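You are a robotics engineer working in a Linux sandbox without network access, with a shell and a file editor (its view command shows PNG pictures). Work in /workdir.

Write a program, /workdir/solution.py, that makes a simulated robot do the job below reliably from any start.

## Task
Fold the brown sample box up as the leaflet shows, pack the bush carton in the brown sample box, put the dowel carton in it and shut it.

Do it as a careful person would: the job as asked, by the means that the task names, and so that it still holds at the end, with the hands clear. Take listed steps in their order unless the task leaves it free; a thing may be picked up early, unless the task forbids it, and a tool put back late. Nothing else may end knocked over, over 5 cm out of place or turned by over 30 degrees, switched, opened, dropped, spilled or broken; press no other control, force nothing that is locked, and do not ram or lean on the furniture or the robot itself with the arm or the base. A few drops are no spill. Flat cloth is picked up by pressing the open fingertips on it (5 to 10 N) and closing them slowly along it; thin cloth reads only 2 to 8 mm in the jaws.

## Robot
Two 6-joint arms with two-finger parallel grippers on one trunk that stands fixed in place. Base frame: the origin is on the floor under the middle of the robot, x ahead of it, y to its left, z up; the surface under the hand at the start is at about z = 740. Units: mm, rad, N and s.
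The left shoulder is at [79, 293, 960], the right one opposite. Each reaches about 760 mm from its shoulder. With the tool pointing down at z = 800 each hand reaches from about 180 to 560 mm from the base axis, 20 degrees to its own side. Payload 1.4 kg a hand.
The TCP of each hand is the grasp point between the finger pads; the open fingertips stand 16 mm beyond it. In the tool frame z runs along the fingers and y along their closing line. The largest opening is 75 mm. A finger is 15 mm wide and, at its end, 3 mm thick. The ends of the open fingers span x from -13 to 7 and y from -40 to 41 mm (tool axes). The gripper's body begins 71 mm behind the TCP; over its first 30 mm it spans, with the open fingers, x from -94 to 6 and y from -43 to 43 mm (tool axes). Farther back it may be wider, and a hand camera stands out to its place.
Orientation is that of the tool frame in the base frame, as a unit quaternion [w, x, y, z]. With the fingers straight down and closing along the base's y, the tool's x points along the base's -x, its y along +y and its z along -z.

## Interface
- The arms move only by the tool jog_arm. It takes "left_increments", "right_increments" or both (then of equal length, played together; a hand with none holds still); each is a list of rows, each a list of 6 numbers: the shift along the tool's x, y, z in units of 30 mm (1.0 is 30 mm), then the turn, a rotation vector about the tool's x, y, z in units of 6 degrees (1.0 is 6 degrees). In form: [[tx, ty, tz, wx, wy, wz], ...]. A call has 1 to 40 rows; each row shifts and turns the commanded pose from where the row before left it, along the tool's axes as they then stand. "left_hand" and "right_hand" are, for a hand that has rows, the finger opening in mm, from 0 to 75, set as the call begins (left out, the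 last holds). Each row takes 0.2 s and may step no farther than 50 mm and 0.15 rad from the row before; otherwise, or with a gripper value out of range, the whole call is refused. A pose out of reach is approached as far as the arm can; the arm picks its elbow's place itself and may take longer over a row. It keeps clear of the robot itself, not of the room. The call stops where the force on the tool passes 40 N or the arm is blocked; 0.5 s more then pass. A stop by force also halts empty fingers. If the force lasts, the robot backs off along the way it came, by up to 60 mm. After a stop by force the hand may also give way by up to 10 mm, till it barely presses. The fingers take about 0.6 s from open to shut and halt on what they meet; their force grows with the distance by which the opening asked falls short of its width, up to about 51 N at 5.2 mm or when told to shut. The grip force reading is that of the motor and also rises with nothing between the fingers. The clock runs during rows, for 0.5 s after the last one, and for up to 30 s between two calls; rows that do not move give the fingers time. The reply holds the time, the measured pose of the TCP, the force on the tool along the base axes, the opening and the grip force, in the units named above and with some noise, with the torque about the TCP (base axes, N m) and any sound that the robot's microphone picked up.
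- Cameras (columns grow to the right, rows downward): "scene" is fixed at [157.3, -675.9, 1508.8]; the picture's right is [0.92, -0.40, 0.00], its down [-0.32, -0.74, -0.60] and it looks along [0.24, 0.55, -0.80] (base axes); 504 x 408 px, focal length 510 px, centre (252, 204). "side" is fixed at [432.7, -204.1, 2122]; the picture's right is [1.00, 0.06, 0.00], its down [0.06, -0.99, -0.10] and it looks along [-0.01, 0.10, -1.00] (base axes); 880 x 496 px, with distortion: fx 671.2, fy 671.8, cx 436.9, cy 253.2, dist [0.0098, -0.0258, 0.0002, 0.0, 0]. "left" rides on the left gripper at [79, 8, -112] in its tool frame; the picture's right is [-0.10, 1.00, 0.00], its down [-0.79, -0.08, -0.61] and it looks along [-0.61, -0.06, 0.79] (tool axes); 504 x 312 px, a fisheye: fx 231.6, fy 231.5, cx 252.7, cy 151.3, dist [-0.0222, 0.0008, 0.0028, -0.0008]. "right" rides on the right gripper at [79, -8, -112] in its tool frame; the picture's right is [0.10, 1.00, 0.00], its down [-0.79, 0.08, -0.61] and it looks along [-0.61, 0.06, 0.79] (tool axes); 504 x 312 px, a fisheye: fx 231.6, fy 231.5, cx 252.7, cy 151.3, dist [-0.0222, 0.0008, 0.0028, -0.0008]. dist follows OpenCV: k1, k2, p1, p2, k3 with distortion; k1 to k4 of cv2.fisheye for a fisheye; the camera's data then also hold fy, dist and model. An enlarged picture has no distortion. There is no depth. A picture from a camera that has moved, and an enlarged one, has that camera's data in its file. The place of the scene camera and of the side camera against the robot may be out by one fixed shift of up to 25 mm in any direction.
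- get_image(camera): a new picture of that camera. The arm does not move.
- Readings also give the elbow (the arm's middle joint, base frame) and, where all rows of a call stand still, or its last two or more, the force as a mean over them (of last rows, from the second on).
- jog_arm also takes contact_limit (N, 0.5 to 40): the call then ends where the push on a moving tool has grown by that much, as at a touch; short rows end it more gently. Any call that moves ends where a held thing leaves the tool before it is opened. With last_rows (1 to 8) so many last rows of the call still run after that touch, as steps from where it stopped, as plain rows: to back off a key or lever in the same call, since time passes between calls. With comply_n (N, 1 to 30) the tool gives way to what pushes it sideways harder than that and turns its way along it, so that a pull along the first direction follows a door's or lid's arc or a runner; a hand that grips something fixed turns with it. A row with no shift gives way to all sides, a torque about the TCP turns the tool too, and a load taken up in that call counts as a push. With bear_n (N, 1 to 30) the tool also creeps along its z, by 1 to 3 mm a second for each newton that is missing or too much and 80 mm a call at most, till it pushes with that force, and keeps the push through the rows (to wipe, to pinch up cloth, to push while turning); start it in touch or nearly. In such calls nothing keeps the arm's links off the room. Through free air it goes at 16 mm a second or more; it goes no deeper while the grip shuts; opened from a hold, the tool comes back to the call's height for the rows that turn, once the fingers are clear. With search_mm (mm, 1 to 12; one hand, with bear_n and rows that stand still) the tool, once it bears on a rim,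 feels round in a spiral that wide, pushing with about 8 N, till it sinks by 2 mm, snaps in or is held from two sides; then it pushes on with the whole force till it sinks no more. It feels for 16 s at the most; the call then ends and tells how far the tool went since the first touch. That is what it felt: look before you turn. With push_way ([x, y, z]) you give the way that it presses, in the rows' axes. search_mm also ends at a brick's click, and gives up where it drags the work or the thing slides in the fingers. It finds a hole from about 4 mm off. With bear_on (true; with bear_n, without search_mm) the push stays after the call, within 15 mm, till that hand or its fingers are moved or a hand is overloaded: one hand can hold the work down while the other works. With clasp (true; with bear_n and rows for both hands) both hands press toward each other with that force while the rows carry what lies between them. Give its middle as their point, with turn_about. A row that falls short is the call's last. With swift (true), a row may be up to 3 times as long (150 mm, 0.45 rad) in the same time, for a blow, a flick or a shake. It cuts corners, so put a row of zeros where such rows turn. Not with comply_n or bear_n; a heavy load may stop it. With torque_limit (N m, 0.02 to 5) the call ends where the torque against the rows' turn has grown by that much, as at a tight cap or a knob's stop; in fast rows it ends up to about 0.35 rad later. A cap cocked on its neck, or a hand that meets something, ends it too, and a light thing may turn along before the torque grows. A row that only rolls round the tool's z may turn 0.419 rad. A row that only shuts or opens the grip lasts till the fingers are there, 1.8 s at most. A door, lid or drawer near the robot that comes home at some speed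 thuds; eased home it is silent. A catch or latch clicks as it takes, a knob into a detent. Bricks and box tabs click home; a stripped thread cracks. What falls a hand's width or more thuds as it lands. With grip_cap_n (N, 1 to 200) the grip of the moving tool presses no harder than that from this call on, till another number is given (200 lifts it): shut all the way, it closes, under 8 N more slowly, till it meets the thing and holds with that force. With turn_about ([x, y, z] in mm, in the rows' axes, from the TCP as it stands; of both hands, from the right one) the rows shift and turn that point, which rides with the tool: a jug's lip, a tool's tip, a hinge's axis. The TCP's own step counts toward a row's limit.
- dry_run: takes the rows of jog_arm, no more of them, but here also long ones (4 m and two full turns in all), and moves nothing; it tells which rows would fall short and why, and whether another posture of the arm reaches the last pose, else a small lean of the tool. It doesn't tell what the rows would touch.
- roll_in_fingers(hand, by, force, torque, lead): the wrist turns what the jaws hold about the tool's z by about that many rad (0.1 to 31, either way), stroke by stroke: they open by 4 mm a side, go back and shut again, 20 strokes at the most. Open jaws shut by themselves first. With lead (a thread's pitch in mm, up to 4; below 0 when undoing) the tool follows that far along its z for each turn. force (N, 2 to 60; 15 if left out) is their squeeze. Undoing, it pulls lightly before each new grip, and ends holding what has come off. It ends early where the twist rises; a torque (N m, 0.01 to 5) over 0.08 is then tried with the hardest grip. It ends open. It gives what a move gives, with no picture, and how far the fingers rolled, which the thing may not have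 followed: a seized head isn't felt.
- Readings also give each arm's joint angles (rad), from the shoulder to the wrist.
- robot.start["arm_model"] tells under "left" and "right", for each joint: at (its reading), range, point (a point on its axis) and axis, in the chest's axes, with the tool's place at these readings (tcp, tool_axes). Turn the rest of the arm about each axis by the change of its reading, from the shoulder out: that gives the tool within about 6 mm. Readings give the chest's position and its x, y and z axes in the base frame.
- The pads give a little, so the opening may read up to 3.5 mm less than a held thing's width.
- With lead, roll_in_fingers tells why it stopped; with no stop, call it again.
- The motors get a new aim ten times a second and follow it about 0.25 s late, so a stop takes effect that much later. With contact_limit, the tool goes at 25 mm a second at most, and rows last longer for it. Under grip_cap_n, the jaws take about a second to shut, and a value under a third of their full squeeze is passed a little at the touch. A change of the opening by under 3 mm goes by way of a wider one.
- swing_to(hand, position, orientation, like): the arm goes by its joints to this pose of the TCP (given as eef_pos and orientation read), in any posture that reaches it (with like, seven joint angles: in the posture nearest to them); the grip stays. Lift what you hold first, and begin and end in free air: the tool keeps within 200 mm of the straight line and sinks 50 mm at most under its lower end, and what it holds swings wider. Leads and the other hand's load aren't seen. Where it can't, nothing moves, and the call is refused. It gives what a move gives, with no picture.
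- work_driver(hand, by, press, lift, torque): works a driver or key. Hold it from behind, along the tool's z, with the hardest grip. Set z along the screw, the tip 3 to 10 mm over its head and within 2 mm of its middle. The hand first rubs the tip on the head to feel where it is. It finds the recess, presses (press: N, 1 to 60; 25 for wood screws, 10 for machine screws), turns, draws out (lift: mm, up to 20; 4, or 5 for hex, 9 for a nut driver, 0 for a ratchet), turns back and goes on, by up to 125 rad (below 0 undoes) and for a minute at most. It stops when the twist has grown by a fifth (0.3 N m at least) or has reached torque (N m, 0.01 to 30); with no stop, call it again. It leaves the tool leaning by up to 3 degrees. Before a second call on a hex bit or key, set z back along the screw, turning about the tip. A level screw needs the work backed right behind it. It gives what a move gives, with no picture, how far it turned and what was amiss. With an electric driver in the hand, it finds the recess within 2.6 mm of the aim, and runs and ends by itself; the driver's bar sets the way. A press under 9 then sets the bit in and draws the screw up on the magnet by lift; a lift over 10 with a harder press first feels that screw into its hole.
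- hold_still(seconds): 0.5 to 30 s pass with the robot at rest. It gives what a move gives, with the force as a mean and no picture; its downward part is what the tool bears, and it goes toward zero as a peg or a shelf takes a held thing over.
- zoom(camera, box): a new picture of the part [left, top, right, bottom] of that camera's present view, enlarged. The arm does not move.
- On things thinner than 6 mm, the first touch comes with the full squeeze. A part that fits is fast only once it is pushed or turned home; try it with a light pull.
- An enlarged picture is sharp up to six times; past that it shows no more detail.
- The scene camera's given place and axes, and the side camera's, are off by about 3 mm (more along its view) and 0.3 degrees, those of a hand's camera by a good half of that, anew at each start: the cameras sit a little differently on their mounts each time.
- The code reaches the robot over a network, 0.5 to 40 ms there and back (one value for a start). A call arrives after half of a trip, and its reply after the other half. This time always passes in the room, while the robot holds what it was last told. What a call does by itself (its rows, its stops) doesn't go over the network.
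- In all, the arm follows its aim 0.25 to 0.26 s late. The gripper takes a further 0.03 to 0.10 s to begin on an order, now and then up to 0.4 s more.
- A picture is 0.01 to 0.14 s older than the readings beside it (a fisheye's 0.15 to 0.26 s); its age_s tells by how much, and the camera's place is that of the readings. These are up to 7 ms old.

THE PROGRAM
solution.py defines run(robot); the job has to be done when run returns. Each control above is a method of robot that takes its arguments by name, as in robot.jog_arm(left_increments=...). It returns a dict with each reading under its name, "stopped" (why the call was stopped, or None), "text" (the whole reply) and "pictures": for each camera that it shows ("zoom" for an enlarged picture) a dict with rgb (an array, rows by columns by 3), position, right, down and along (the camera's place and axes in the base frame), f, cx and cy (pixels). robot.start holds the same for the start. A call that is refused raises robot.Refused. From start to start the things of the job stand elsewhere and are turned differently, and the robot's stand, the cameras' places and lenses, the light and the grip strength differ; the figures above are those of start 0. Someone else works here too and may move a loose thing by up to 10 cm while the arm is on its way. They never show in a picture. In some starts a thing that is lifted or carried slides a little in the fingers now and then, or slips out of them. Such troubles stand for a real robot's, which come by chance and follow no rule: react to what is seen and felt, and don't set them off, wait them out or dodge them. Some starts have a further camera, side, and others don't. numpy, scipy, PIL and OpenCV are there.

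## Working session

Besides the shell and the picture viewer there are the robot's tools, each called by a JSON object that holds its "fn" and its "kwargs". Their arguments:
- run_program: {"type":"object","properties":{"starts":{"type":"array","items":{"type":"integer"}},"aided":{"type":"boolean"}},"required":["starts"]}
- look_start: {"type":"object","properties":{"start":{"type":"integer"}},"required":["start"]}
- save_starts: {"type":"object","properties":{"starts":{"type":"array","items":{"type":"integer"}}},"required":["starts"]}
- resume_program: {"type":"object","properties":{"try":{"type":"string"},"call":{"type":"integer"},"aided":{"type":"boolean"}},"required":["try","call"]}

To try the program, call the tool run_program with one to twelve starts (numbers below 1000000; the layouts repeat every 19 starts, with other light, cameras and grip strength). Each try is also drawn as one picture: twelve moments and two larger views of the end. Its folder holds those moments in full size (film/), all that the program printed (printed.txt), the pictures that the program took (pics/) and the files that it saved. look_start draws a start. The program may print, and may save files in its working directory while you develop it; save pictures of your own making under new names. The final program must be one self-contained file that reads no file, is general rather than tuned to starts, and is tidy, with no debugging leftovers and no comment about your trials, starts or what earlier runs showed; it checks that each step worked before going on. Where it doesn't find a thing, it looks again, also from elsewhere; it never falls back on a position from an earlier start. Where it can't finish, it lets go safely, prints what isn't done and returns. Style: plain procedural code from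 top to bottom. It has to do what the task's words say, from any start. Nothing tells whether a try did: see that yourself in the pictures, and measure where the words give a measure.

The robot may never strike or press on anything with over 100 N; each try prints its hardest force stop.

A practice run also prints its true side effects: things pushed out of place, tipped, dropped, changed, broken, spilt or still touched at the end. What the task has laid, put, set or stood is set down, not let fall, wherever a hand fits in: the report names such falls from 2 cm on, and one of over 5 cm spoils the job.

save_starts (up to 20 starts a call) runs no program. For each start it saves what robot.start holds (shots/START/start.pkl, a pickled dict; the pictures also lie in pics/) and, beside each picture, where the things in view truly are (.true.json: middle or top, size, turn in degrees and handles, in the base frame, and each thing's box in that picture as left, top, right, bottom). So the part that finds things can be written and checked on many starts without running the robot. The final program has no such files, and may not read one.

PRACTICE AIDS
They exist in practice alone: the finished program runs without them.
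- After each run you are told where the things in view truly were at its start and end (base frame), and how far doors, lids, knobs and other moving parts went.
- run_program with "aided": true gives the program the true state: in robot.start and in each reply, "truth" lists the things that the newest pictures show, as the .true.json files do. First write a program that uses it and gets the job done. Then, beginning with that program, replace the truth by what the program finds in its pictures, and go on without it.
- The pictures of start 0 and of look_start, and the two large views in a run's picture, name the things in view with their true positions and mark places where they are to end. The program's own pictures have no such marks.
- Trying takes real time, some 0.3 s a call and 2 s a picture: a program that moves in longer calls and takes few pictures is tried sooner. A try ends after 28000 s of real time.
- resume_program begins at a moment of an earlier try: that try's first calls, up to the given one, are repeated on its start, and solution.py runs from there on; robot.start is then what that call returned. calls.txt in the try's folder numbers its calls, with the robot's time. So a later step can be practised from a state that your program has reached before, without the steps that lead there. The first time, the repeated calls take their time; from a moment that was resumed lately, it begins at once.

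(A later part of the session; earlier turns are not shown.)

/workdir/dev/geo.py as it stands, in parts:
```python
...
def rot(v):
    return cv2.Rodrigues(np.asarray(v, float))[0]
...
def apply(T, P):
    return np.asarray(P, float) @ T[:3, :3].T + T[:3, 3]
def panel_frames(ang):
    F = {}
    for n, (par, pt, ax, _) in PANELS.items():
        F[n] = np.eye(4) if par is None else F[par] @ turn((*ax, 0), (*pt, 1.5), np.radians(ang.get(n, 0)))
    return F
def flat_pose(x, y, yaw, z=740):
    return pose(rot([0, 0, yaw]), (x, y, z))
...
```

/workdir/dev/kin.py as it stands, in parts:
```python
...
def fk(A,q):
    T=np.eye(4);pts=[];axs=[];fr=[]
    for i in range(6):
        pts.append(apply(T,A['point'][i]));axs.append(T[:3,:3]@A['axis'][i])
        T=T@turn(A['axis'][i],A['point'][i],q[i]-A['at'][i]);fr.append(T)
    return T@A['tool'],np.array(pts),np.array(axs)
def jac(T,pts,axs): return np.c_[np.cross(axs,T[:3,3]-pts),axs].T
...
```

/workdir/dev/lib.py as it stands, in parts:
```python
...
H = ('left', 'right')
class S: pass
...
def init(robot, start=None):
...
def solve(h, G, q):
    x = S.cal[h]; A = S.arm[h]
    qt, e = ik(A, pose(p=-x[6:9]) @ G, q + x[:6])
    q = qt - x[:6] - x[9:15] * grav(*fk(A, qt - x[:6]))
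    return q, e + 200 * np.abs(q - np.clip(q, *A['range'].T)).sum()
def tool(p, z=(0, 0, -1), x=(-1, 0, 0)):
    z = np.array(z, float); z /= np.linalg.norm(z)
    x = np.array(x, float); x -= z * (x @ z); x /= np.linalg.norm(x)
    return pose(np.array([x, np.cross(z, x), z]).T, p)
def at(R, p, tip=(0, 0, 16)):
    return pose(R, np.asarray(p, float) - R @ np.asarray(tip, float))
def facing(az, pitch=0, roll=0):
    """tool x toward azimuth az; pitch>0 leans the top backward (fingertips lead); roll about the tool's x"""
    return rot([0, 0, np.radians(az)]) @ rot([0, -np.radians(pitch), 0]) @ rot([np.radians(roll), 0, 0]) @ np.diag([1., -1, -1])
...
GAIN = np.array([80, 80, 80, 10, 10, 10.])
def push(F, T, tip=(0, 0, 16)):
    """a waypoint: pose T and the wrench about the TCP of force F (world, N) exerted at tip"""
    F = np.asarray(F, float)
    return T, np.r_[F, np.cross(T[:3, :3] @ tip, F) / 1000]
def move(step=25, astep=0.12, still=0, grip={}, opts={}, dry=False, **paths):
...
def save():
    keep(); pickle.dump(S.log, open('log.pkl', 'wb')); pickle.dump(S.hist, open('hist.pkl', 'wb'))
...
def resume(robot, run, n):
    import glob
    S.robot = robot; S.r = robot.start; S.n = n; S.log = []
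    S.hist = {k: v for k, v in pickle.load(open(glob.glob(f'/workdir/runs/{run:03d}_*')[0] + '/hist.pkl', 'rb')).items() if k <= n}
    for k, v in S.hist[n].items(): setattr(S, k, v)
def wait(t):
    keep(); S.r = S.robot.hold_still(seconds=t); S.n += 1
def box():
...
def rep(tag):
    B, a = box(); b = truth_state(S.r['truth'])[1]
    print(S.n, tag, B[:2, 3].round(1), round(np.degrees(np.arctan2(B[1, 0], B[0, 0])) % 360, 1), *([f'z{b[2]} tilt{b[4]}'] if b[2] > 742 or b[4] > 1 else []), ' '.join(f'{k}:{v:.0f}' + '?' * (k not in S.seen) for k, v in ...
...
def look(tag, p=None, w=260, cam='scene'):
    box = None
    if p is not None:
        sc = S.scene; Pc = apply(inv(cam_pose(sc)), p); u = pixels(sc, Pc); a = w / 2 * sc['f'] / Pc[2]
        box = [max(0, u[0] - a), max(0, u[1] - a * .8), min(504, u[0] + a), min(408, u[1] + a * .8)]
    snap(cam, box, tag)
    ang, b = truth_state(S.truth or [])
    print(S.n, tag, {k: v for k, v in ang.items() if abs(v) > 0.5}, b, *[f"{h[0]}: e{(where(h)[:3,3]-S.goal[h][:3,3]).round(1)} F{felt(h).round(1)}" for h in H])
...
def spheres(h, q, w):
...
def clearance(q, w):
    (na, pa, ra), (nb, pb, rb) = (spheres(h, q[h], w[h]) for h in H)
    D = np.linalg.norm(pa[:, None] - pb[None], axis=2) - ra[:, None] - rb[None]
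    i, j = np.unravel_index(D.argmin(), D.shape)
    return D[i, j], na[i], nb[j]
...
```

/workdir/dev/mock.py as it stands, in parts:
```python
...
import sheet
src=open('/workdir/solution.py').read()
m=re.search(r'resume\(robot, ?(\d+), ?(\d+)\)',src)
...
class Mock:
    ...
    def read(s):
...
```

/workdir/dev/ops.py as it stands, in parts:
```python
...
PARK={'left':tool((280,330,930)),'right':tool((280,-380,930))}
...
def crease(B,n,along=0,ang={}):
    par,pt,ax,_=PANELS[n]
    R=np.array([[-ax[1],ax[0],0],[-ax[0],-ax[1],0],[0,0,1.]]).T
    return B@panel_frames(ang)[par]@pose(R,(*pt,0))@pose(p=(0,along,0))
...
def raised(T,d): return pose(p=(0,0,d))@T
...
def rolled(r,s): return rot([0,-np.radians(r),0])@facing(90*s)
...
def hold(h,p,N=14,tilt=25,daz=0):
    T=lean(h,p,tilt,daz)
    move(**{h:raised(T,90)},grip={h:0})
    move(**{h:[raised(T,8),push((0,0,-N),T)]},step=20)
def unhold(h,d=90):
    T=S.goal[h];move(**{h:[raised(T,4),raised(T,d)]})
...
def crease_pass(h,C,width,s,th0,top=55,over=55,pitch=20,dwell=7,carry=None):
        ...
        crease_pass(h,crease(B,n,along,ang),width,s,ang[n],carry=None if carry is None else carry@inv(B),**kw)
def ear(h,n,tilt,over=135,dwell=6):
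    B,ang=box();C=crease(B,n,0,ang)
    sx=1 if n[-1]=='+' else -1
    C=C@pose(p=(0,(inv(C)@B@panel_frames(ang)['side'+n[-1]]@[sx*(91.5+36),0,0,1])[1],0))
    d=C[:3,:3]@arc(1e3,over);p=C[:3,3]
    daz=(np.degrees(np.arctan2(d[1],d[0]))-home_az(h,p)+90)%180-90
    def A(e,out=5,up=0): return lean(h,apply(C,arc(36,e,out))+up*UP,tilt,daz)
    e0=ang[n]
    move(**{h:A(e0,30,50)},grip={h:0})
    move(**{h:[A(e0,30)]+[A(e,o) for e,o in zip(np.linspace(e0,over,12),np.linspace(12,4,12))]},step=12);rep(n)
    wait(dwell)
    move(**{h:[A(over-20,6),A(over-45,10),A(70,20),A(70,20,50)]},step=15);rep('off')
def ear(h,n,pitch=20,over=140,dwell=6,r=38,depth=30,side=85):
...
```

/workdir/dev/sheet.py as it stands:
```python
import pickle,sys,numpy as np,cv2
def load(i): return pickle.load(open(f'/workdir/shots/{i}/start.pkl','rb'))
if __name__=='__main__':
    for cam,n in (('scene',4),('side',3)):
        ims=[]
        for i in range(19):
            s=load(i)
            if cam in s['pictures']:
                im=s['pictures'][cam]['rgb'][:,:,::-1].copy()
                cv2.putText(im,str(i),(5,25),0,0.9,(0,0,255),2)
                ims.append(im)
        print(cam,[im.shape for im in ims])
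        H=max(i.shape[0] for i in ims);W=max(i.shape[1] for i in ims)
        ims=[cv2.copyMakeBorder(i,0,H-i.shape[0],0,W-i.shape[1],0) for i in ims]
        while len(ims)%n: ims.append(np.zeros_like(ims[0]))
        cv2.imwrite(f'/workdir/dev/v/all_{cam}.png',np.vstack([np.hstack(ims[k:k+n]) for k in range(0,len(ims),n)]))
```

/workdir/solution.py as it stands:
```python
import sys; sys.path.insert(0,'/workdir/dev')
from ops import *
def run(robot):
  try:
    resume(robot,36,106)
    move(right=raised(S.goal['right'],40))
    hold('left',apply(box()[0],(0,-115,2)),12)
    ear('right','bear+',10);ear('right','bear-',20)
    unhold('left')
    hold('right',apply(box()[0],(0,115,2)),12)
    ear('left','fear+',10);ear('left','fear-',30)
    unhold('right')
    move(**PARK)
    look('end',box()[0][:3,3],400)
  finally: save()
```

```bash
cd /workdir; cat >> dev/lib.py <<'E'
def margin(h, path, w=20, why=False):
    """how comfortably the arm runs through these poses: below 0 it can't"""
    o = H[h == 'left']; q = S.q[h].copy(); q[5] = 0; lo, hi = S.arm[h]['range'].T; m = []
    for T in path:
        q, e = solve(h, T, q)
        if e > 1: q, e = solve(h, T, q)
        if e > 1: return (-99, 'reach') if why else -99
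        na, p, r = spheres(h, q, w)
        k = (p[:, 2] - r < 870) & (p[:, 2] + r > 790) & np.array([v != 'upper' for v in na])
        d = np.minimum(q - lo, hi - q)
        m += [(d.min() * 200 - 10, 'joint%d' % d.argmin()), (np.min((p[:, 0] - r)[k], initial=999) - 195, 'body'), (clearance({h: q, o: S.q[o]}, {h: w, o: S.r[o + '_width']})[0] - 28, 'other')]
    return min(m) if why else min(m)[0]
def choose(h, make, variants, want=15):
    best = None
    for v in variants:
        m = margin(h, make(*v), why=True)
        if best is None or m[0] > best[0][0]: best = m, v
        if m[0] > want: break
    print('choose', h, best)
    return best[1]
E
python3 - <<'E'
s=open('dev/ops.py').read()
a=s.index("def ear(h,n,tilt");s=s[:a]
s+='''def ear(h,n,over=140,dwell=6,depth=30,side=85):
    B,ang=box();sn='side'+n[-1];sx=1 if n[-1]=='+' else -1;sy=1 if n[0]=='b' else -1
    e0=ang[n];s0=ang[sn]
    def E(v,e,sg=side,up=0):
        flip,pitch=v
        F=B@panel_frames({sn:sg,n:e})[n]
        R=rot([0,0,sx*sy*np.radians(pitch)])@tool((0,0,0),(-sx,0,0),(0,sy*flip,0))[:3,:3]
        return raised(F@at(R,(sx*(144.8-depth),sy*(73.3+(40 if flip>0 else 30)),1.5)),up)
    v=choose(h,lambda *v:[E(v,e0,s0,depth+40)]+[E(v,e) for e in np.linspace(e0,over,6)],[(-1,0),(1,20),(-1,15),(1,30),(-1,-15),(1,10),(-1,30),(1,40)])
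    move(**{h:E(v,e0,s0,depth+40)},grip={h:36},opts={'grip_cap_n':200})
    move(**{h:E(v,e0,s0)},step=20)
    move(**{h:E(v,e0)},grip={h:0},opts={'grip_cap_n':10},still=4);rep('pinch')
    for k in ((20,90),(100,over)):
        move(**{h:[E(v,e) for e in np.linspace(*k,5)]},astep=.12);rep(n)
    wait(dwell)
    move(**{h:[E(v,e) for e in np.linspace(over-10,85,5)]})
    move(**{h:E(v,85)},grip={h:20},opts={'grip_cap_n':200},still=1)
    move(**{h:E(v,85,side,depth+40)});rep('off')
'''
open('dev/ops.py','w').write(s)
s=open('solution.py').read().replace("',10)","')").replace("',20)","')").replace("',30)","')")
open('solution.py','w').write(s)
E
cd dev; python3 - <<'E'
from ops import *
for sx in (1,-1):
  for sy in (1,-1): print(sx,sy,(rot([0,0,sx*sy*np.radians(20)])@tool((0,0,0),(-sx,0,0),(0,sy,0))[:3,:3])[:,2].round(2))
E
python3 mock.py "(396,-18,172.5)" 2>&1 | tail -20
```

```text
1 1 [-0.94 -0.34  0.  ]
1 -1 [-0.94  0.34  0.  ]
-1 1 [ 0.94 -0.34  0.  ]
-1 -1 [0.94 0.34 0.  ]
choose right ((-99, 'reach'), (-1, 0))
push clipped [ 0.67 -0.03  2.36  0.59  1.65  2.06]
Traceback (most recent call last):
  File "/workdir/dev/mock.py", line 41, in <module>
    runpy.run_path('/workdir/solution.py')['run'](Mock())
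    ~~~~~~~~~~~~~~~~~~~~~~~~~~~~~~~~~~~~~~~~~~~~~^^^^^^^^
  File "/workdir/solution.py", line 8, in run
    ear('right','bear+');ear('right','bear-')
    ~~~^^^^^^^^^^^^^^^^^
  File "/workdir/dev/ops.py", line 116, in ear
    move(**{h:E(v,e0,s0,depth+40)},grip={h:36},opts={'grip_cap_n':200})
    ~~~~^^^^^^^^^^^^^^^^^^^^^^^^^^^^^^^^^^^^^^^^^^^^^^^^^^^^^^^^^^^^^^^
  File "/workdir/dev/lib.py", line 80, in move
    if e > 1: raise RuntimeError(f'UNREACHABLE {h} {T[:3, 3].round()} {q.round(2)} {e:.1f}')
              ^^^^^^^^^^^^^^^^^^^^^^^^^^^^^^^^^^^^^^^^^^^^^^^^^^^^^^^^^^^^^^^^^^^^^^^^^^^^^^
RuntimeError: UNREACHABLE right [ 287. -104.  856.] [ 0.67 -0.02  2.36  0.61  1.65  2.08] 24.1
```

```bash
cd /workdir/dev; cat > t_ear.py <<'E'
from ops import *
import sheet
class R: start=sheet.load(0)
init(R);S.cal=pickle.load(open('cal_0.pkl','rb'))
for h in H: S.q[h]=solve(h,PARK[h],S.q[h])[0]
for x,y,yaw in ((396,-18,172.5),(396,-18,180),(396,-18,190),(370,0,180),(370,-60,180),(370,60,180)):
  B=flat_pose(x,y,np.radians(yaw));print(x,y,yaw)
  for n in ('bear+','bear-','fear+','fear-'):
    sn='side'+n[-1];sx=1 if n[-1]=='+' else -1;sy=1 if n[0]=='b' else -1;depth=30
    def E(v,e,sg=85,up=0):
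        flip,pitch=v
        F=B@panel_frames({sn:sg,n:e})[n]
        R=rot([0,0,sx*sy*np.radians(pitch)])@tool((0,0,0),(-sx,0,0),(0,sy*flip,0))[:3,:3]
        return raised(F@at(R,(sx*(144.8-depth),sy*(73.3+(40 if flip>0 else 30)),1.5)),up)
    out=[]
    for h in H:
      for v in [(-1,0),(-1,15),(-1,-15),(-1,30),(-1,45),(1,10),(1,20),(1,30),(1,45)]:
        m=margin(h,[E(v,0,82,70)]+[E(v,e) for e in np.linspace(0,140,6)])
        if m>-3: out.append(f'{h[0]}{v}:{m:.0f}')
    print('  ',n,*out)
E
python3 t_ear.py
```

```text
396 -18 172.5
   bear+ l(-1, 0):13
   bear- r(1, 10):71 r(1, 20):86 r(1, 30):71 r(1, 45):42
   fear+ l(-1, 0):15 l(-1, 15):45 r(-1, 0):27 r(-1, -15):-0
   fear- l(1, 30):19 l(1, 45):49
396 -18 180
   bear+ l(-1, 0):23 r(-1, 15):4 r(-1, 30):30
   bear- r(1, 10):49 r(1, 20):71 r(1, 30):89 r(1, 45):74
   fear+ r(-1, 0):51
   fear- l(1, 10):-1 l(1, 20):39 l(1, 30):58 l(1, 45):45
396 -18 190
   bear+ r(-1, 0):28 r(-1, 15):63 r(-1, 30):34
   bear- r(1, 10):11 r(1, 20):28 r(1, 30):39 r(1, 45):46
   fear+ r(-1, 0):26 r(-1, 15):24
   fear- l(1, 10):45 l(1, 20):58 l(1, 30):43 l(1, 45):3
370 0 180
   bear+ l(-1, 0):-3 r(-1, 30):10
   bear- r(1, 10):67 r(1, 20):90 r(1, 30):80 r(1, 45):56
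   fear+ l(-1, 30):7 r(-1, 0):30
   fear- l(1, 10):40 l(1, 20):65 l(1, 30):78 l(1, 45):60
370 -60 180
   bear+ r(-1, 15):30 r(-1, 30):31
   bear- r(1, 10):75 r(1, 20):88 r(1, 30):80 r(1, 45):63
   fear+ r(-1, 0):30 r(-1, 15):30
   fear- l(1, 10):12 l(1, 20):42 l(1, 30):31
370 60 180
   bear+ l(-1, 0):29 l(-1, 15):18
   bear- r(1, 10):48 r(1, 20):73 r(1, 30):62 r(1, 45):32
   fear+ l(-1, 0):15 l(-1, 15):30 l(-1, 30):30
   fear- l(1, 10):50 l(1, 20):65 l(1, 30):76 l(1, 45):61
```

```bash
cd /workdir; python3 - <<'E'
s=open('dev/ops.py').read()
s=s.replace("""        R=rot([0,0,sx*sy*np.radians(pitch)])@tool((0,0,0),(-sx,0,0),(0,sy*flip,0))[:3,:3]""","""        R=rot([sy*np.radians(max(0,20-e)),0,0])@rot([0,0,sx*sy*np.radians(pitch)])@tool((0,0,0),(-sx,0,0),(0,sy*flip,0))[:3,:3]""")
open('dev/ops.py','w').write(s)
E
cd dev; python3 mock.py "(396,-18,172.5)" 2>&1 | tail -20
```

```text
choose right ((np.float64(-5.730040596361448), 'other'), (-1, 0))
  JOINT 110 right [0.63 0.03 2.32 0.64 1.62 2.01]
  JOINT 111 right [0.63 0.12 2.39 0.48 1.62 2.01]
  JOINT 112 right [0.61 0.26 2.42 0.35 1.6  1.99]
  CLEAR 114 22 ('wrist', 'wrist', 9) 10
  CLEAR 116 25 ('wrist', 'wrist', 0) 10
choose right ((np.float64(-13.99145680570166), 'other'), (1, 10))
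  CLEAR 123 14 ('body', 'camera', 9) 10
  CLEAR 125 25 ('body', 'camera', 0) 10
choose left ((np.float64(5.165500980379619), 'body'), (-1, -15))
  BODY 134 left 199
choose left ((np.float64(-29.958845579815915), 'other'), (1, 40))
  CLEAR 144 -2 ('camera', 'body', 9) 10
  CLEAR 146 10 ('camera', 'body', 0) 10
151 end {'side+': 82.8, 'side-': 81.7, 'fear+': -1.0, 'fear-': -1.0, 'bear+': -1.0, 'bear-': -1.0} [np.float64(396.0), np.float64(-18.0), np.float64(740.0), 0, 0] l: e[-0. -0.  0.] F[0. 0. 0.] r: e[-0.  0.  0.] F[0. 0. 0.]
mock done
```

```bash
cd /workdir; sed -i 's/(0,-115,2)),12)/(0,-170,2)),12,35)/; s/(0,115,2)),12)/(0,220,2)),12,25)/' solution.py; cd dev; python3 mock.py "(396,-18,172.5)" 2>&1 | tail -20
```

```text
choose right ((np.float64(19.652833922126717), 'other'), (-1, 15))
choose right ((np.float64(27.743316156417663), 'other'), (1, 20))
choose left ((np.float64(77.62438091678479), 'body'), (-1, 0))
choose left ((np.float64(37.859693123923506), 'joint3'), (1, 20))
151 end {'side+': 82.8, 'side-': 81.7, 'fear+': -1.0, 'fear-': -1.0, 'bear+': -1.0, 'bear-': -1.0} [np.float64(396.0), np.float64(-18.0), np.float64(740.0), 0, 0] l: e[-0. -0.  0.] F[0. 0. 0.] r: e[-0.  0.  0.] F[0. 0. 0.]
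mock done
```

{"fn": "resume_program", "kwargs": {"try": "036_start0", "call": 106, "aided": true}}

```text
start 0: the program ran to its end; ended at 348 s after 45 calls; force stops 0; side effects: none; picture: runs/037_start0/film.png
truly, at the start (base frame, mm): brown sample box middle [389.0, -144.0, 741.0], turned -175.0 degrees; bush carton middle [468.0, 199.0, 748.0], turned 18.0 degrees; brown sample box inside top [389.0, -146.0, 743.0], turned -175.0 degrees; dowel carton middle [366.0, 298.0, 748.0], turned -1.0 degrees; brown sample box inner wall middle [376.0, 21.0, 741.0], turned to -0.0 degrees (shut 90.0, open 0.0); brown sample box wall top middle [378.0, -10.0, 741.0], turned to -0.0 degrees (shut 90.0, open 0.0); brown sample box right side middle [270.0, -154.0, 741.0], turned to -0.0 degrees (shut 90.0, open 0.0); brown sample box right front ear middle [262.0, -52.0, 741.0], turned to -0.0 degrees (shut 90.0, open 0.0); brown sample box front wall middle [381.0, -40.0, 741.0], turned to -0.0 degrees (shut 90.0, open 0.0); brown sample box right back ear middle [279.0, -256.0, 741.0], turned to 0.0 degrees (shut 90.0, open 0.0); brown sample box left front ear middle [499.0, -32.0, 741.0], turned to -0.0 degrees (shut 90.0, open 0.0); brown sample box back wall middle [398.0, -248.0, 741.0], turned to -0.0 degrees (shut 90.0, open 0.0); brown sample box left side middle [508.0, -135.0, 741.0], turned to -0.0 degrees (shut 90.0, open 0.0); brown sample box right lid wing middle [298.0, -359.0, 741.0], turned to 0.0 degrees (shut 90.0, open 0.0); brown sample box lid middle [406.0, -347.0, 741.0], turned to 0.0 degrees (shut 90.0, open 0.0); brown sample box left back ear middle [516.0, -237.0, 741.0], turned to 0.0 degrees (shut 90.0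, open 0.0)
truly, at the end (base frame, mm): brown sample box middle [398.0, -19.0, 742.0], turned 173.0 degrees; bush carton middle [469.0, 204.0, 748.0], turned 14.0 degrees; brown sample box inside top [398.0, -21.0, 743.0], turned 173.0 degrees; dowel carton middle [366.0, 298.0, 748.0], turned -1.0 degrees; brown sample box lid flap middle [360.0, -314.0, 742.0], turned to 0.1 degrees (shut 90.0, open 0.0); brown sample box right lid wing middle [265.0, -210.0, 742.0], turned to 0.2 degrees (shut 90.0, open 0.0); brown sample box lid middle [372.0, -221.0, 741.0], turned to 0.0 degrees (shut 90.0, open 0.0); brown sample box inner wall middle [419.0, 145.0, 742.0], turned to 0.3 degrees (shut 90.0, open 0.0); brown sample box left lid wing middle [479.0, -237.0, 742.0], turned to 0.3 degrees (shut 90.0, open 0.0); brown sample box right front ear middle [342.0, 66.0, 772.0], turned to 81.5 degrees (shut 90.0, open 0.0); brown sample box wall top middle [415.0, 115.0, 742.0], turned to 0.1 degrees (shut 90.0, open 0.0); brown sample box right back ear middle [323.0, -88.0, 772.0], turned to 81.3 degrees (shut 90.0, open 0.0); brown sample box front wall middle [411.0, 85.0, 742.0], turned to 0.2 degrees (shut 90.0, open 0.0); brown sample box back wall middle [385.0, -122.0, 742.0], turned to -0.0 degrees (shut 90.0, open 0.0); brown sample box left back ear middle [454.0, -104.0, 772.0], turned to 82.2 degrees (shut 90.0, open 0.0); brown sample box right side middle [304.0, -7.0, 769.0], turned to 83.2 degrees (shut 90.0, open 0.0)
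truly, parts that move: brown sample box inner wall turns from 90 (shut) to 0 (open) degrees: -0 at the start, -0 to 1.9 on the way, 0.3 at the end; brown sample box wall top turns from 90 (shut) to 0 (open) degrees: -0 at the start, -0.2 to 1 on the way, 0.1 at the end; brown sample box right side turns from 90 (shut) to 0 (open) degrees: -0 at the start, -0 to 140.3 on the way, 83.2 at the end; brown sample box right front ear turns from 90 (shut) to 0 (open) degrees: -0 at the start, -8.6 to 139.2 on the way, 81.5 at the end; brown sample box front wall turns from 90 (shut) to 0 (open) degrees: -0 at the start, -3.7 to 0.3 on the way, 0.2 at the end; brown sample box right back ear turns from 90 (shut) to 0 (open) degrees: 0 at the start, -8.8 to 139 on the way, 81.3 at the end; brown sample box left front ear turns from 90 (shut) to 0 (open) degrees: -0 at the start, -10.8 to 139.4 on the way, 81.6 at the end; brown sample box back wall turns from 90 (shut) to 0 (open) degrees: -0 at the start, -1.5 to 0.5 on the way, -0 at the end
choose right ((np.float64(19.655888000819346), 'other'), (-1, 15))
112 pinch [396.  -17.9] 172.5 side+:82 side-:82 bear+:5 w 0.0 12.3
113 bear+ [394.  -18.3] 171.8 side+:85 side-:82 bear+:89 w 0.0 2.9
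114 bear+ [394.  -18.3] 171.8 side+:84 side-:82 bear+:139 w 0.0 2.9
118 off [394.2 -18.3] 171.7 side+:83 side-:82 bear+:81 w 0.0 19.8
choose right ((np.float64(28.350762556107142), 'other'), (1, 20))
121 pinch [398.1 -19.7] 172.8 side+:83 side-:82 bear+:81 bear-:20 w 0.0 2.9
122 bear- [398.  -19.7] 172.6 z744.0 tilt0 side+:83 side-:85 bear+:81 bear-:90 front:-2 w 0.0 2.7
123 bear- [398.  -19.7] 172.6 z743.0 tilt1 side+:83 side-:85 bear+:81 bear-:140 front:-4 inner:2 w 0.0 2.7
127 off [398.  -19.7] 172.6 side+:83 side-:83 bear+:81 bear-:82 w 0.0 19.8
choose left ((np.float64(79.59731310252323), 'body'), (-1, 0))
133 pinch [398.2 -19.9] 172.5 side+:83 side-:83? fear+:2 bear+:81 bear-:82 w 15.3 0.0
134 fear+ [396.6 -19.1] 172.8 side+:85 side-:83? fear+:89 bear+:81 bear-:82? w 2.7 0.0
135 fear+ [396.6 -19.1] 172.8 side+:85 side-:83? fear+:139 bear+:81 bear-:82 w 2.7 0.0
139 off [396.6 -19.1] 172.8 side+:83 side-:83? fear+:82 bear+:81 bear-:82 w 19.8 0.0
choose left ((np.float64(48.61119924690379), 'joint3'), (1, 20))
142 pinch [396.5 -19. ] 172.9 side+:83? side-:83 fear+:82 bear+:81 bear-:82? w 15.0 0.0
143 fear- [397.8 -18.9] 172.7 side+:83? side-:84 fear+:82 fear-:89 bear+:81? bear-:82 w 2.7 0.0
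144 fear- [397.6 -18.9] 172.7 side+:83? side-:84 fear+:82 fear-:139 bear+:81? bear-:82 w 2.7 0.0
148 off [397.6 -18.9] 172.7 side+:83? side-:83 fear+:82 fear-:82 bear+:81 bear-:82? w 19.8 0.0
151 end {'fear+': 81.5, 'bear+': 81.3, 'bear-': 82.2, 'side+': 83.2} [398.0, -19.0, 742.0, 173.0, 0] l: e[ 1.3 -1.   0.6] F[-0.1  0.2 -0.6] r: e[-0.3  1.1 -0.6] F[-0.3 -0.3  0.6]
```

```bash
cd /workdir; python3 - <<'E'
s=open('dev/lib.py').read()
a=s.index("def margin(");b=s.index("def choose(")
s=s[:a]+'''def margin(h, path, w=20, why=False):
    """how comfortably the arm runs through these poses: below 0 it can't"""
    o = H[h == 'left']; q = S.q[h].copy(); q[5] = 0; lo, hi = S.arm[h]['range'].T; m = []
    for T in path:
        T, wr = T if isinstance(T, tuple) else (T, np.zeros(6))
        q, e = solve(h, T, q)
        if e > 1: q, e = solve(h, T, q)
        if e > 1: return (-99, 'reach') if why else -99
        Jm = jac(*fk(S.arm[h], q)); Jm[:3] /= 1000
        qc = q + Jm.T @ wr / GAIN
        na, p, r = spheres(h, qc, w)
        k = (p[:, 2] - r < 870) & (p[:, 2] + r > 790) & np.array([v != 'upper' for v in na])
        d = np.minimum(np.minimum(q, qc) - lo, hi - np.maximum(q, qc))
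        m += [(round(d.min() * 200 - 10), 'joint%d' % d.argmin()), (round(np.min((p[:, 0] - r)[k], initial=999) - 195), 'body'), (round(clearance({h: q, o: S.q[o]}, {h: w, o: S.r[o + '_width']})[0] - 28), 'other')]
    return min(m) if why else min(m)[0]
'''+s[b:]
open('dev/lib.py','w').write(s)
s=open('dev/ops.py').read()
s+='''def jaw(C,s,pitch,r,w,a,z,N=0,f=1):
    tx=5 if pitch>0 else -8 if pitch<0 else 0
    return push((0,0,-N),C@at(rolled(r,s)@rot([0,-np.radians(pitch),0]),(a,0,z),(tx,-s*w/2,16)),(tx,-s*w/2*f,16))
def pick_pass(h,n,alongs,width):
    B,ang=box()
    def path(top,pitch,along,s):
        C=crease(B,n,along,ang)
        return [jaw(C,s,pitch,0,63,0,75),jaw(C,s,pitch,0,63,0,0,14),jaw(C,s,pitch,25,50,0,0,10),jaw(C,s,pitch,top,50,0,0,7)]
    return choose(h,path,[(t,p,a,s) for t in (55,50,45) for p in (0,15,25,-15) for a in alongs for s in (1,-1)],8)
'''
open('dev/ops.py','w').write(s)
E
cat > solution.py <<'E'
import sys; sys.path.insert(0,'/workdir/dev')
from ops import *
def run(robot):
  try:
    resume(robot,37,150)
    h='left';S.var['n']='inner'
    top,pitch,along,s=pick_pass(h,'inner',(0,20,-20,50,-50),53.7)
    for k in range(3):
        B,ang=box()
        if ang['inner']+ang['top']>20: break
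        crease_pass(h,crease(B,'inner',along,ang),53.7,s,0,top,pitch=pitch)
    B,ang=box();C=crease(B,'front')
    move(left=jaw(C,s,0,-35,0,140,70),grip={h:0})
    hold('right',apply(B,(0,35,2)),14,30)
    def P(s,pitch,*v): return jaw(C,s,pitch,*v)
    up=[(-35,0,135,6),(-35,0,95,6),(-35,0,80,35),(-25,0,50,70),(-10,0,10,85),(0,0,-25,80),(0,0,-35,68)]
    s,pitch=choose(h,lambda *v:[P(*v,*p) for p in up]+[P(*v,0,48,-33,15)],[(s,p) for p in (0,15,-15) for s in (1,-1)])
    for p in up:
        move(left=P(s,pitch,*p),step=12);rep(str(p))
    move(left=P(s,pitch,0,48,-35,68),grip={h:48},step=8);rep('open')
    look('over',apply(B,(0,-70,40)),260)
    for p in ((0,48,-35,55),(0,48,-36,40),(0,38,-30,28),(0,26,-20,20),(0,16,-12,18),(0,8,-8,18)):
        move(left=P(s,pitch,*p),grip={h:p[1]},step=6,still=1);rep(str(p))
    move(left=P(s,pitch,0,10,-8.5,18),grip={h:0},still=4);rep('shut')
    move(left=P(s,pitch,0,10,-8.5,18),grip={h:30},still=2);rep('open')
    move(left=P(s,pitch,0,10,-8.5,100));rep('up')
    unhold('right')
    move(**PARK)
    look('end',box()[0][:3,3],300)
  finally: save()
E
cd dev; python3 mock.py "(398,-19,172.7)" 2>&1 | grep -v grip | tail -20
```

```text
171 lifted [ -1.2 -43.5] 30.99999999999999 0 th 0.3
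182 lifted [  5.3 -45.8] 34.19999999999999 0 th 0.3
183 lifted [ -1.2 -43.5] 30.99999999999999 0 th 0.3
choose left ((-20, 'other'), (1, 0))
  CLEAR 195 17 ('body', 'wrist', 3) 4
  CLEAR 196 12 ('body', 'wrist', 1) 2
  CLEAR 197 0 ('finger', 'body', 0) 4
198 over {'side+': 83.2, 'side-': 83.0, 'fear+': 81.5, 'fear-': 81.6, 'bear+': 81.3, 'bear-': 82.2} [np.float64(398.0), np.float64(-19.0), np.float64(740.0), 0, 0] l: e[-0.  0.  0.] F[0. 0. 0.] r: e[-54.4 -43.2 -39.7] F[0. 0. 0.]
  CLEAR 199 18 ('finger', 'body', 3) 4
  CLEAR 200 10 ('body', 'body', 3) 4
  CLEAR 201 8 ('body', 'body', 3) 4
  CLEAR 202 10 ('body', 'body', 0) 3
  CLEAR 203 15 ('body', 'body', 1) 2
  CLEAR 204 15 ('body', 'body', 0) 2
  CLEAR 205 16 ('body', 'body', 1) 5
  CLEAR 206 16 ('body', 'body', 1) 3
  CLEAR 207 17 ('body', 'body', 0) 4
  CLEAR 208 17 ('body', 'body', 9) 11
210 end {'side+': 83.2, 'side-': 83.0, 'fear+': 81.5, 'fear-': 81.6, 'bear+': 81.3, 'bear-': 82.2} [np.float64(398.0), np.float64(-19.0), np.float64(740.0), 0, 0] l: e[-0.  0.  0.] F[0. 0. 0.] r: e[-0.  0.  0.] F[0. 0. 0.]
mock done
```

```bash
cd /workdir; python3 - <<'E'
s=open('solution.py').read()
s=s.replace("    hold('right',apply(B,(0,35,2)),14,30)\n","""    D=crease(B,'back')
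    k=choose('right',lambda s:[jaw(D,s,0,-30,0,-50,2,14)],[(1,),(-1,)])[0]
    move(right=jaw(D,k,0,-30,0,-50,90),grip={'right':0})
    move(right=[jaw(D,k,0,-30,0,-50,8),jaw(D,k,0,-30,0,-50,2,14)],step=20)
""")
open('solution.py','w').write(s)
E
cd dev; python3 mock.py "(398,-19,172.7)" 2>&1 | grep -v "grip\|lifted" | tail -20
```

```text
choose left ((27, 'joint3'), (55, 15, 0, 1))
choose right ((69, 'body'), (-1,))
choose left ((24, 'other'), (1, 0))
198 over {'side+': 83.2, 'side-': 83.0, 'fear+': 81.5, 'fear-': 81.6, 'bear+': 81.3, 'bear-': 82.2} [np.float64(398.0), np.float64(-19.0), np.float64(740.0), 0, 0] l: e[-0.  0.  0.] F[0. 0. 0.] r: e[-29.5 -36.6 -42.5] F[0. 0. 0.]
210 end {'side+': 83.2, 'side-': 83.0, 'fear+': 81.5, 'fear-': 81.6, 'bear+': 81.3, 'bear-': 82.2} [np.float64(398.0), np.float64(-19.0), np.float64(740.0), 0, 0] l: e[-0.  0.  0.] F[0. 0. 0.] r: e[-0.  0.  0.] F[0. 0. 0.]
mock done
```

{"fn": "resume_program", "kwargs": {"try": "037_start0", "call": 150, "aided": true}}

```text
start 0: the program crashed; ended at 403 s after 26 calls; force stops 0; side effects: sample box inner is still touched; picture: runs/038_start0/film.png
truly, at the start (base frame, mm): brown sample box middle [389.0, -144.0, 741.0], turned -175.0 degrees; bush carton middle [468.0, 199.0, 748.0], turned 18.0 degrees; brown sample box inside top [389.0, -146.0, 743.0], turned -175.0 degrees; dowel carton middle [366.0, 298.0, 748.0], turned -1.0 degrees; brown sample box inner wall middle [376.0, 21.0, 741.0], turned to -0.0 degrees (shut 90.0, open 0.0); brown sample box wall top middle [378.0, -10.0, 741.0], turned to -0.0 degrees (shut 90.0, open 0.0); brown sample box right side middle [270.0, -154.0, 741.0], turned to -0.0 degrees (shut 90.0, open 0.0);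 brown sample box right front ear middle [262.0, -52.0, 741.0], turned to -0.0 degrees (shut 90.0, open 0.0); brown sample box front wall middle [381.0, -40.0, 741.0], turned to -0.0 degrees (shut 90.0, open 0.0); brown sample box right back ear middle [279.0, -256.0, 741.0], turned to 0.0 degrees (shut 90.0, open 0.0); brown sample box left front ear middle [499.0, -32.0, 741.0], turned to -0.0 degrees (shut 90.0, open 0.0); brown sample box back wall middle [398.0, -248.0, 741.0], turned to -0.0 degrees (shut 90.0, open 0.0); brown sample box left side middle [508.0, -135.0, 741.0], turned to -0.0 degrees (shut 90.0, open 0.0); brown sample box right lid wing middle [298.0, -359.0, 741.0], turned to 0.0 degrees (shut 90.0, open 0.0); brown sample box lid middle [406.0, -347.0, 741.0], turned to 0.0 degrees (shut 90.0, open 0.0); brown sample box left back ear middle [516.0, -237.0, 741.0], turned to 0.0 degrees (shut 90.0, open 0.0)
truly, at the end (base frame, mm): brown sample box middle [424.0, -48.0, 741.0], turned 172.0 degrees; bush carton middle [467.0, 201.0, 748.0], turned 14.0 degrees; brown sample box inside top [424.0, -49.0, 743.0], turned 172.0 degrees; dowel carton middle [366.0, 298.0, 748.0], turned -1.0 degrees; brown sample box inner wall middle [448.0, 113.0, 755.0], turned to 21.3 degrees (shut 90.0, open 0.0); brown sample box wall top middle [444.0, 86.0, 742.0], turned to 6.1 degrees (shut 90.0, open 0.0); brown sample box front wall middle [440.0, 55.0, 741.0], turned to -0.1 degrees (shut 90.0, open 0.0); brown sample box right front ear middle [367.0, 44.0, 774.0], turned to 72.6 degrees (shut 90.0, open 0.0); brown sample box left front ear middle [501.0, 19.0, 772.0], turned to 81.6 degrees (shut 90.0, open 0.0); brown sample box right side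 middle [328.0, -33.0, 769.0], turned to 77.7 degrees (shut 90.0, open 0.0); brown sample box left side middle [518.0, -62.0, 769.0], turned to 82.9 degrees (shut 90.0, open 0.0); brown sample box lid flap middle [381.0, -342.0, 742.0], turned to 0.1 degrees (shut 90.0, open 0.0); brown sample box right lid wing middle [287.0, -236.0, 742.0], turned to 0.2 degrees (shut 90.0, open 0.0); brown sample box right back ear middle [345.0, -115.0, 775.0], turned to 81.0 degrees (shut 90.0, open 0.0); brown sample box left back ear middle [478.0, -134.0, 772.0], turned to 81.8 degrees (shut 90.0, open 0.0); brown sample box lid middle [395.0, -249.0, 741.0], turned to -0.0 degrees (shut 90.0, open 0.0)
truly, parts that move: brown sample box inner wall turns from 90 (shut) to 0 (open) degrees: -0 at the start, -0 to 21.3 on the way, 21.3 at the end; brown sample box wall top turns from 90 (shut) to 0 (open) degrees: -0 at the start, -0.8 to 9 on the way, 6.1 at the end; brown sample box right side turns from 90 (shut) to 0 (open) degrees: -0 at the start, -0 to 85.2 on the way, 77.7 at the end; brown sample box right front ear turns from 90 (shut) to 0 (open) degrees: -0 at the start, -1 to 139.2 on the way, 72.6 at the end; brown sample box front wall turns from 90 (shut) to 0 (open) degrees: -0 at the start, -3.7 to 0.2 on the way, -0.1 at the end; brown sample box right back ear turns from 90 (shut) to 0 (open) degrees: 0 at the start, -1 to 139 on the way, 81 at the end; brown sample box left front ear turns from 90 (shut) to 0 (open) degrees: -0 at the start, -1 to 139.4 on the way, 81.6 at the end; brown sample box back wall turns from 90 (shut) to 0 (open) degrees: -0 at the start, -1.5 to 0.5 on the way, 0 at the end
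choose left ((28, 'joint3'), (55, 15, 0, 1))
153 grip [ 8.6 11.6] 50.1 0.1 th 0.3
154 grip [10.3 11.3] 47.1 0.0 th 0.3
155 grip [12.3 11.3] 44.1 0.4 th 0.3
156 grip [14.5 11.1] 41.2 0.4 th 0.3
158 lifted [13.2  2.1] 33.9 0.2 th 0.1
159 lifted [-0.1  5.5] 30.8 0.0 th 0.0
162 let go [401.3 -37.9] 171.9 side+:83 side-:77 fear+:81 fear-:82 bear+:81 bear-:82 w 69.7 0.0
165 grip [ 3.7 -0.8] 51.4 8.5 th 0.4
167 lifted [2.  1.8] 51.1 7.0 th 14.1
168 lifted [-2.4 11.6] 49.1 0.1 th 5.0
171 let go [424.3 -49.9] 171.9 side+:78 side-:83 fear+:73 fear-:82 bear+:81 bear-:82 inner:5 w 70.1 0.0
174 grip [ 3.7 -1.2] 51.4 6.7 th 5.3
176 lifted [4.4 1.5] 48.8 7.5 th 21.3
Traceback (most recent call last):
  File "solution.py", line 11, in run
    crease_pass(h,crease(B,'inner',along,ang),53.7,s,0,top,pitch=pitch)
    ~~~~~~~~~~~^^^^^^^^^^^^^^^^^^^^^^^^^^^^^^^^^^^^^^^^^^^^^^^^^^^^^^^^
  File "/workdir/dev/ops.py", line 76, in crease_pass
    move(**{h:A(r,w+2,a,N,z+1)},astep=.06,grip={h:w});say('lifted')
    ~~~~^^^^^^^^^^^^^^^^^^^^^^^^^^^^^^^^^^^^^^^^^^^^^
  File "/workdir/dev/lib.py", line 80, in move
    if e > 1: raise RuntimeError(f'UNREACHABLE {h} {T[:3, 3].round()} {q.round(2)} {e:.1f}')
              ^^^^^^^^^^^^^^^^^^^^^^^^^^^^^^^^^^^^^^^^^^^^^^^^^^^^^^^^^^^^^^^^^^^^^^^^^^^^^^
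RuntimeError: UNREACHABLE left [445.  91. 772.] [0.77 1.54 0.36 1.54 2.46 0.59] 30.5
```

```bash
cd /workdir
cat >> dev/ops.py <<'E'
def carton(name):
    t=[e for e in S.r['truth'] if e['name']==name][0]
    return flat_pose(*t['centre'][:2],np.radians(t['yaw']))
def shift_carton(h,A,G,lift=40):
    def T(F,flip,pitch,z): return F@at(facing(90-90*flip,pitch),(0,0,z))
    v=choose(h,lambda *v:[T(F,*v,z) for F in (A,G) for z in (5,lift+30)],[(f,p) for p in (0,15,-15,30,-30) for f in (1,-1)])
    move(**{h:T(A,*v,70)},grip={h:75},opts={'grip_cap_n':200})
    move(**{h:T(A,*v,5)},step=20)
    move(**{h:T(A,*v,5)},grip={h:43},still=3);print('held',S.r[h+'_width'],S.r[h+'_gripper_force'])
    move(**{h:[T(A,*v,lift),raised(T(G,*v,lift),A[2,3]-G[2,3])]})
    move(**{h:T(G,*v,5)},step=15)
    move(**{h:T(G,*v,5)},grip={h:66},still=1)
    move(**{h:T(G,*v,lift+30)})
E
python3 - <<'E'
s=open('solution.py').read()
s=s.replace("resume(robot,37,150)\n","""resume(robot,37,128)
    move(right=PARK['right'])
    A=carton('bush carton');shift_carton('left',A,flat_pose(480,290,0))
""")
s=s.replace("    B,ang=box();C=crease(B,'front')\n","""    hold('right',apply(box()[0],(0,220,2)),12,25)
    ear('left','fear+');ear('left','fear-')
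    unhold('right')
    B,ang=box();C=crease(B,'front')
""").replace("(0,20,-20,50,-50)","(0,25,-25)")
open('solution.py','w').write(s)
s=open('dev/mock.py').read()
s=s.replace("        return r\n","        r['truth']+=[dict(name='bush carton',centre=[469,204,748],yaw=14),dict(name='dowel carton',centre=[366,298,748],yaw=-1)]\n        return r\n")
open('dev/mock.py','w').write(s)
s=open('dev/ops.py').read()
s=s.replace("move(**{h:E(v,e0)},grip={h:0},opts={'grip_cap_n':10},still=4);rep('pinch')","move(**{h:E(v,e0)},grip={h:4},still=1)")
open('dev/ops.py','w').write(s)
E
cd dev; python3 mock.py "(398,-19,172.7)" 2>&1 | grep -v "grip\|lifted" | tail -20; grep -n "^128\|^127\|^129" ../runs/037_start0/calls.txt
```

```text
choose left ((82, 'joint3'), (-1, 0))
held 43 0
choose left ((32, 'joint3'), (55, 15, 0, 1))
choose left ((79, 'body'), (-1, 0))
choose left ((46, 'joint3'), (1, 20))
choose right ((69, 'body'), (-1,))
choose left ((24, 'other'), (1, 0))
205 over {'side+': 82.9, 'side-': 82.7, 'fear+': -1.0, 'fear-': -1.0, 'bear+': 81.3, 'bear-': 82.3, 'front': -0.6} [np.float64(398.0), np.float64(-19.0), np.float64(740.0), 0, 0] l: e[-0.  0.  0.] F[0. 0. 0.] r: e[-29.5 -36.6 -42.5] F[0. 0. 0.]
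217 end {'side+': 82.9, 'side-': 82.7, 'fear+': -1.0, 'fear-': -1.0, 'bear+': 81.3, 'bear-': 82.3, 'front': -0.6} [np.float64(398.0), np.float64(-19.0), np.float64(740.0), 0, 0] l: e[-0.  0.  0.] F[0. 0. 0.] r: e[-0.  0.  0.] F[0. 0. 0.]
mock done
127:127 288.6 s jog_arm
128:128 291.1 s jog_arm
129:129 293.1 s jog_arm
```

{"fn": "resume_program", "kwargs": {"try": "037_start0", "call": 128, "aided": true}}

```text
start 0: the program ran to its end; ended at 443 s after 74 calls; force stops 1, the hardest at 40 N; side effects: none; picture: runs/039_start0/film.png
truly, at the start (base frame, mm): brown sample box middle [389.0, -144.0, 741.0], turned -175.0 degrees; bush carton middle [468.0, 199.0, 748.0], turned 18.0 degrees; brown sample box inside top [389.0, -146.0, 743.0], turned -175.0 degrees; dowel carton middle [366.0, 298.0, 748.0], turned -1.0 degrees; brown sample box inner wall middle [376.0, 21.0, 741.0], turned to -0.0 degrees (shut 90.0, open 0.0); brown sample box wall top middle [378.0, -10.0, 741.0], turned to -0.0 degrees (shut 90.0, open 0.0); brown sample box right side middle [270.0, -154.0, 741.0], turned to -0.0 degrees (shut 90.0, open 0.0); brown sample box right front ear middle [262.0, -52.0, 741.0], turned to -0.0 degrees (shut 90.0, open 0.0); brown sample box front wall middle [381.0, -40.0, 741.0], turned to -0.0 degrees (shut 90.0, open 0.0); brown sample box right back ear middle [279.0, -256.0, 741.0], turned to 0.0 degrees (shut 90.0, open 0.0); brown sample box left front ear middle [499.0, -32.0, 741.0], turned to -0.0 degrees (shut 90.0, open 0.0); brown sample box back wall middle [398.0, -248.0, 741.0], turned to -0.0 degrees (shut 90.0, open 0.0); brown sample box left side middle [508.0, -135.0, 741.0], turned to -0.0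 degrees (shut 90.0, open 0.0); brown sample box right lid wing middle [298.0, -359.0, 741.0], turned to 0.0 degrees (shut 90.0, open 0.0); brown sample box lid middle [406.0, -347.0, 741.0], turned to 0.0 degrees (shut 90.0, open 0.0); brown sample box left back ear middle [516.0, -237.0, 741.0], turned to 0.0 degrees (shut 90.0, open 0.0)
truly, at the end (base frame, mm): brown sample box middle [395.0, -18.0, 741.0], turned 173.0 degrees; bush carton middle [482.0, 285.0, 748.0], turned -1.0 degrees; brown sample box inside top [395.0, -20.0, 743.0], turned 173.0 degrees; dowel carton middle [366.0, 298.0, 748.0], turned -1.0 degrees; brown sample box lid flap middle [358.0, -313.0, 742.0], turned to 0.2 degrees (shut 90.0, open 0.0); brown sample box right lid wing middle [262.0, -210.0, 742.0], turned to 0.2 degrees (shut 90.0, open 0.0); brown sample box lid middle [370.0, -220.0, 742.0], turned to -0.1 degrees (shut 90.0, open 0.0); brown sample box inner wall middle [408.0, 82.0, 813.0], turned to 69.4 degrees (shut 90.0, open 0.0); brown sample box wall top middle [410.0, 95.0, 787.0], turned to 1.5 degrees (shut 90.0, open 0.0); brown sample box left lid wing middle [476.0, -237.0, 742.0], turned to 0.3 degrees (shut 90.0, open 0.0); brown sample box right front ear middle [340.0, 67.0, 772.0], turned to 81.7 degrees (shut 90.0, open 0.0); brown sample box front wall middle [407.0, 75.0, 763.0], turned to 50.7 degrees (shut 90.0, open 0.0); brown sample box right back ear middle [320.0, -87.0, 772.0], turned to 81.0 degrees (shut 90.0, open 0.0); brown sample box back wall middle [382.0, -122.0, 742.0], turned to 0.0 degrees (shut 90.0, open 0.0); brown sample box left back ear middle [452.0, -111.0, 772.0], turned to 66.1 degrees (shut 90.0, open 0.0); brown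 sample box left front ear middle [471.0, 50.0, 772.0], turned to 81.5 degrees (shut 90.0, open 0.0)
truly, parts that move: brown sample box inner wall turns from 90 (shut) to 0 (open) degrees: -0 at the start, -0 to 121.4 on the way, 69.4 at the end; brown sample box wall top turns from 90 (shut) to 0 (open) degrees: -0 at the start, -1 to 11.2 on the way, 1.5 at the end; brown sample box right side turns from 90 (shut) to 0 (open) degrees: -0 at the start, -0 to 86.4 on the way, 83.1 at the end; brown sample box right front ear turns from 90 (shut) to 0 (open) degrees: -0 at the start, -1 to 137.5 on the way, 81.7 at the end; brown sample box front wall turns from 90 (shut) to 0 (open) degrees: -0 at the start, -3.7 to 90.4 on the way, 50.7 at the end; brown sample box right back ear turns from 90 (shut) to 0 (open) degrees: 0 at the start, -1 to 139 on the way, 81 at the end; brown sample box left front ear turns from 90 (shut) to 0 (open) degrees: -0 at the start, -1 to 138.7 on the way, 81.5 at the end; brown sample box back wall turns from 90 (shut) to 0 (open) degrees: -0 at the start, -0.9 to 0.5 on the way, 0 at the end
['stops so far: 1, the hardest at 40 N']
188 (0, 0, -35, 68) [395.2 -18.2] 172.9 side+:80 side-:81 fear+:88 fear-:88 bear+:81 bear-:60 front:82 top:10 inner:68 w 0.0 0.0
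   [189] ['stops so far: 1, the hardest at 40 N']
189 open [395.2 -18.2] 172.9 side+:80 side-:81 fear+:89 fear-:89 bear+:81 bear-:60 front:87 top:11 inner:73 w 47.7 0.0
190 over {'inner': 72.8, 'top': 11.2, 'front': 86.8, 'bear-': 59.7, 'fear+': 88.9, 'bear+': 81.0, 'fear-': 88.9, 'side-': 80.7, 'side+': 80.3} [395.0, -18.0, 741.0, 173.0, 0] l: e[-1.3 -3.7  1.2] F[ 0.6  0.2 -0.6] r: e[ 7.6 -6.7 -1.7] F[ -1.1   2.5 -14.1]
   [191] ['stops so far: 1, the hardest at 40 N']
191 (0, 48, -35, 55) [395.2 -18.2] 172.9 side+:80 side-:81 fear+:89 fear-:89 bear+:81 bear-:60 front:86 top:11 inner:82 w 47.7 0.0
   [192] ['stops so far: 1, the hardest at 40 N']
192 (0, 48, -36, 40) [395.2 -18.2] 172.9 side+:81 side-:81 fear+:90 fear-:89 bear+:81 bear-:60 front:87 top:11 inner:94 w 47.7 0.0
   [193] ['stops so far: 1, the hardest at 40 N']
193 (0, 38, -30, 28) [395.2 -18.2] 172.9 side+:81 side-:81 fear+:91 fear-:91 bear+:81 bear-:58 front:90 top:10 inner:102 w 37.7 0.0
   [194] ['stops so far: 1, the hardest at 40 N']
194 (0, 26, -20, 20) [395.2 -18.2] 172.9 side+:82 side-:82 fear+:90 fear-:90 bear+:81 bear-:55 front:90 top:7 inner:111 w 29.0 0.0
   [195] ['stops so far: 1, the hardest at 40 N']
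195 (0, 16, -12, 18) [395.2 -18.2] 172.9 side+:82 side-:82 fear+:90 fear-:90 bear+:81 bear-:53 front:90 top:8 inner:114 w 24.7 0.0
   [196] ['stops so far: 1, the hardest at 40 N']
196 (0, 8, -8, 18) [395.2 -18.2] 172.9 side+:83 side-:83 fear+:90 fear-:90 bear+:81 bear-:50 front:90 top:9 inner:118 w 21.1 0.0
   [197] ['stops so far: 1, the hardest at 40 N']
197 shut [395.2 -18.2] 172.9 side+:84 side-:84 fear+:90 fear-:90 bear+:81 bear-:48 front:90 top:10 inner:121 w 18.9 0.0
   [198] ['stops so far: 1, the hardest at 40 N']
198 open [395.4 -18.2] 172.8 side+:84 side-:84 fear+:90 fear-:90 bear+:81 bear-:47 front:90 top:9 inner:121 w 29.6 0.0
   [199] ['stops so far: 1, the hardest at 40 N']
199 up [395.4 -18.2] 172.8 side+:83 side-:84 fear+:82 fear-:82 bear+:81 bear-:47 front:51 inner:70 w 29.6 0.0
   [200] ['stops so far: 1, the hardest at 40 N']
   [201] ['stops so far: 1, the hardest at 40 N']
202 end {'inner': 69.4, 'top': 1.5, 'fear+': 81.7, 'front': 50.7, 'bear+': 81.0, 'bear-': 66.1, 'fear-': 81.5} [395.0, -18.0, 741.0, 173.0, 0] l: e[ 0.3 -0.1 -0.9] F[ 0.2 -0.3  0.5] r: e[-0.1  2.2 -2.3] F[-0.1 -0.3  1.8]
```

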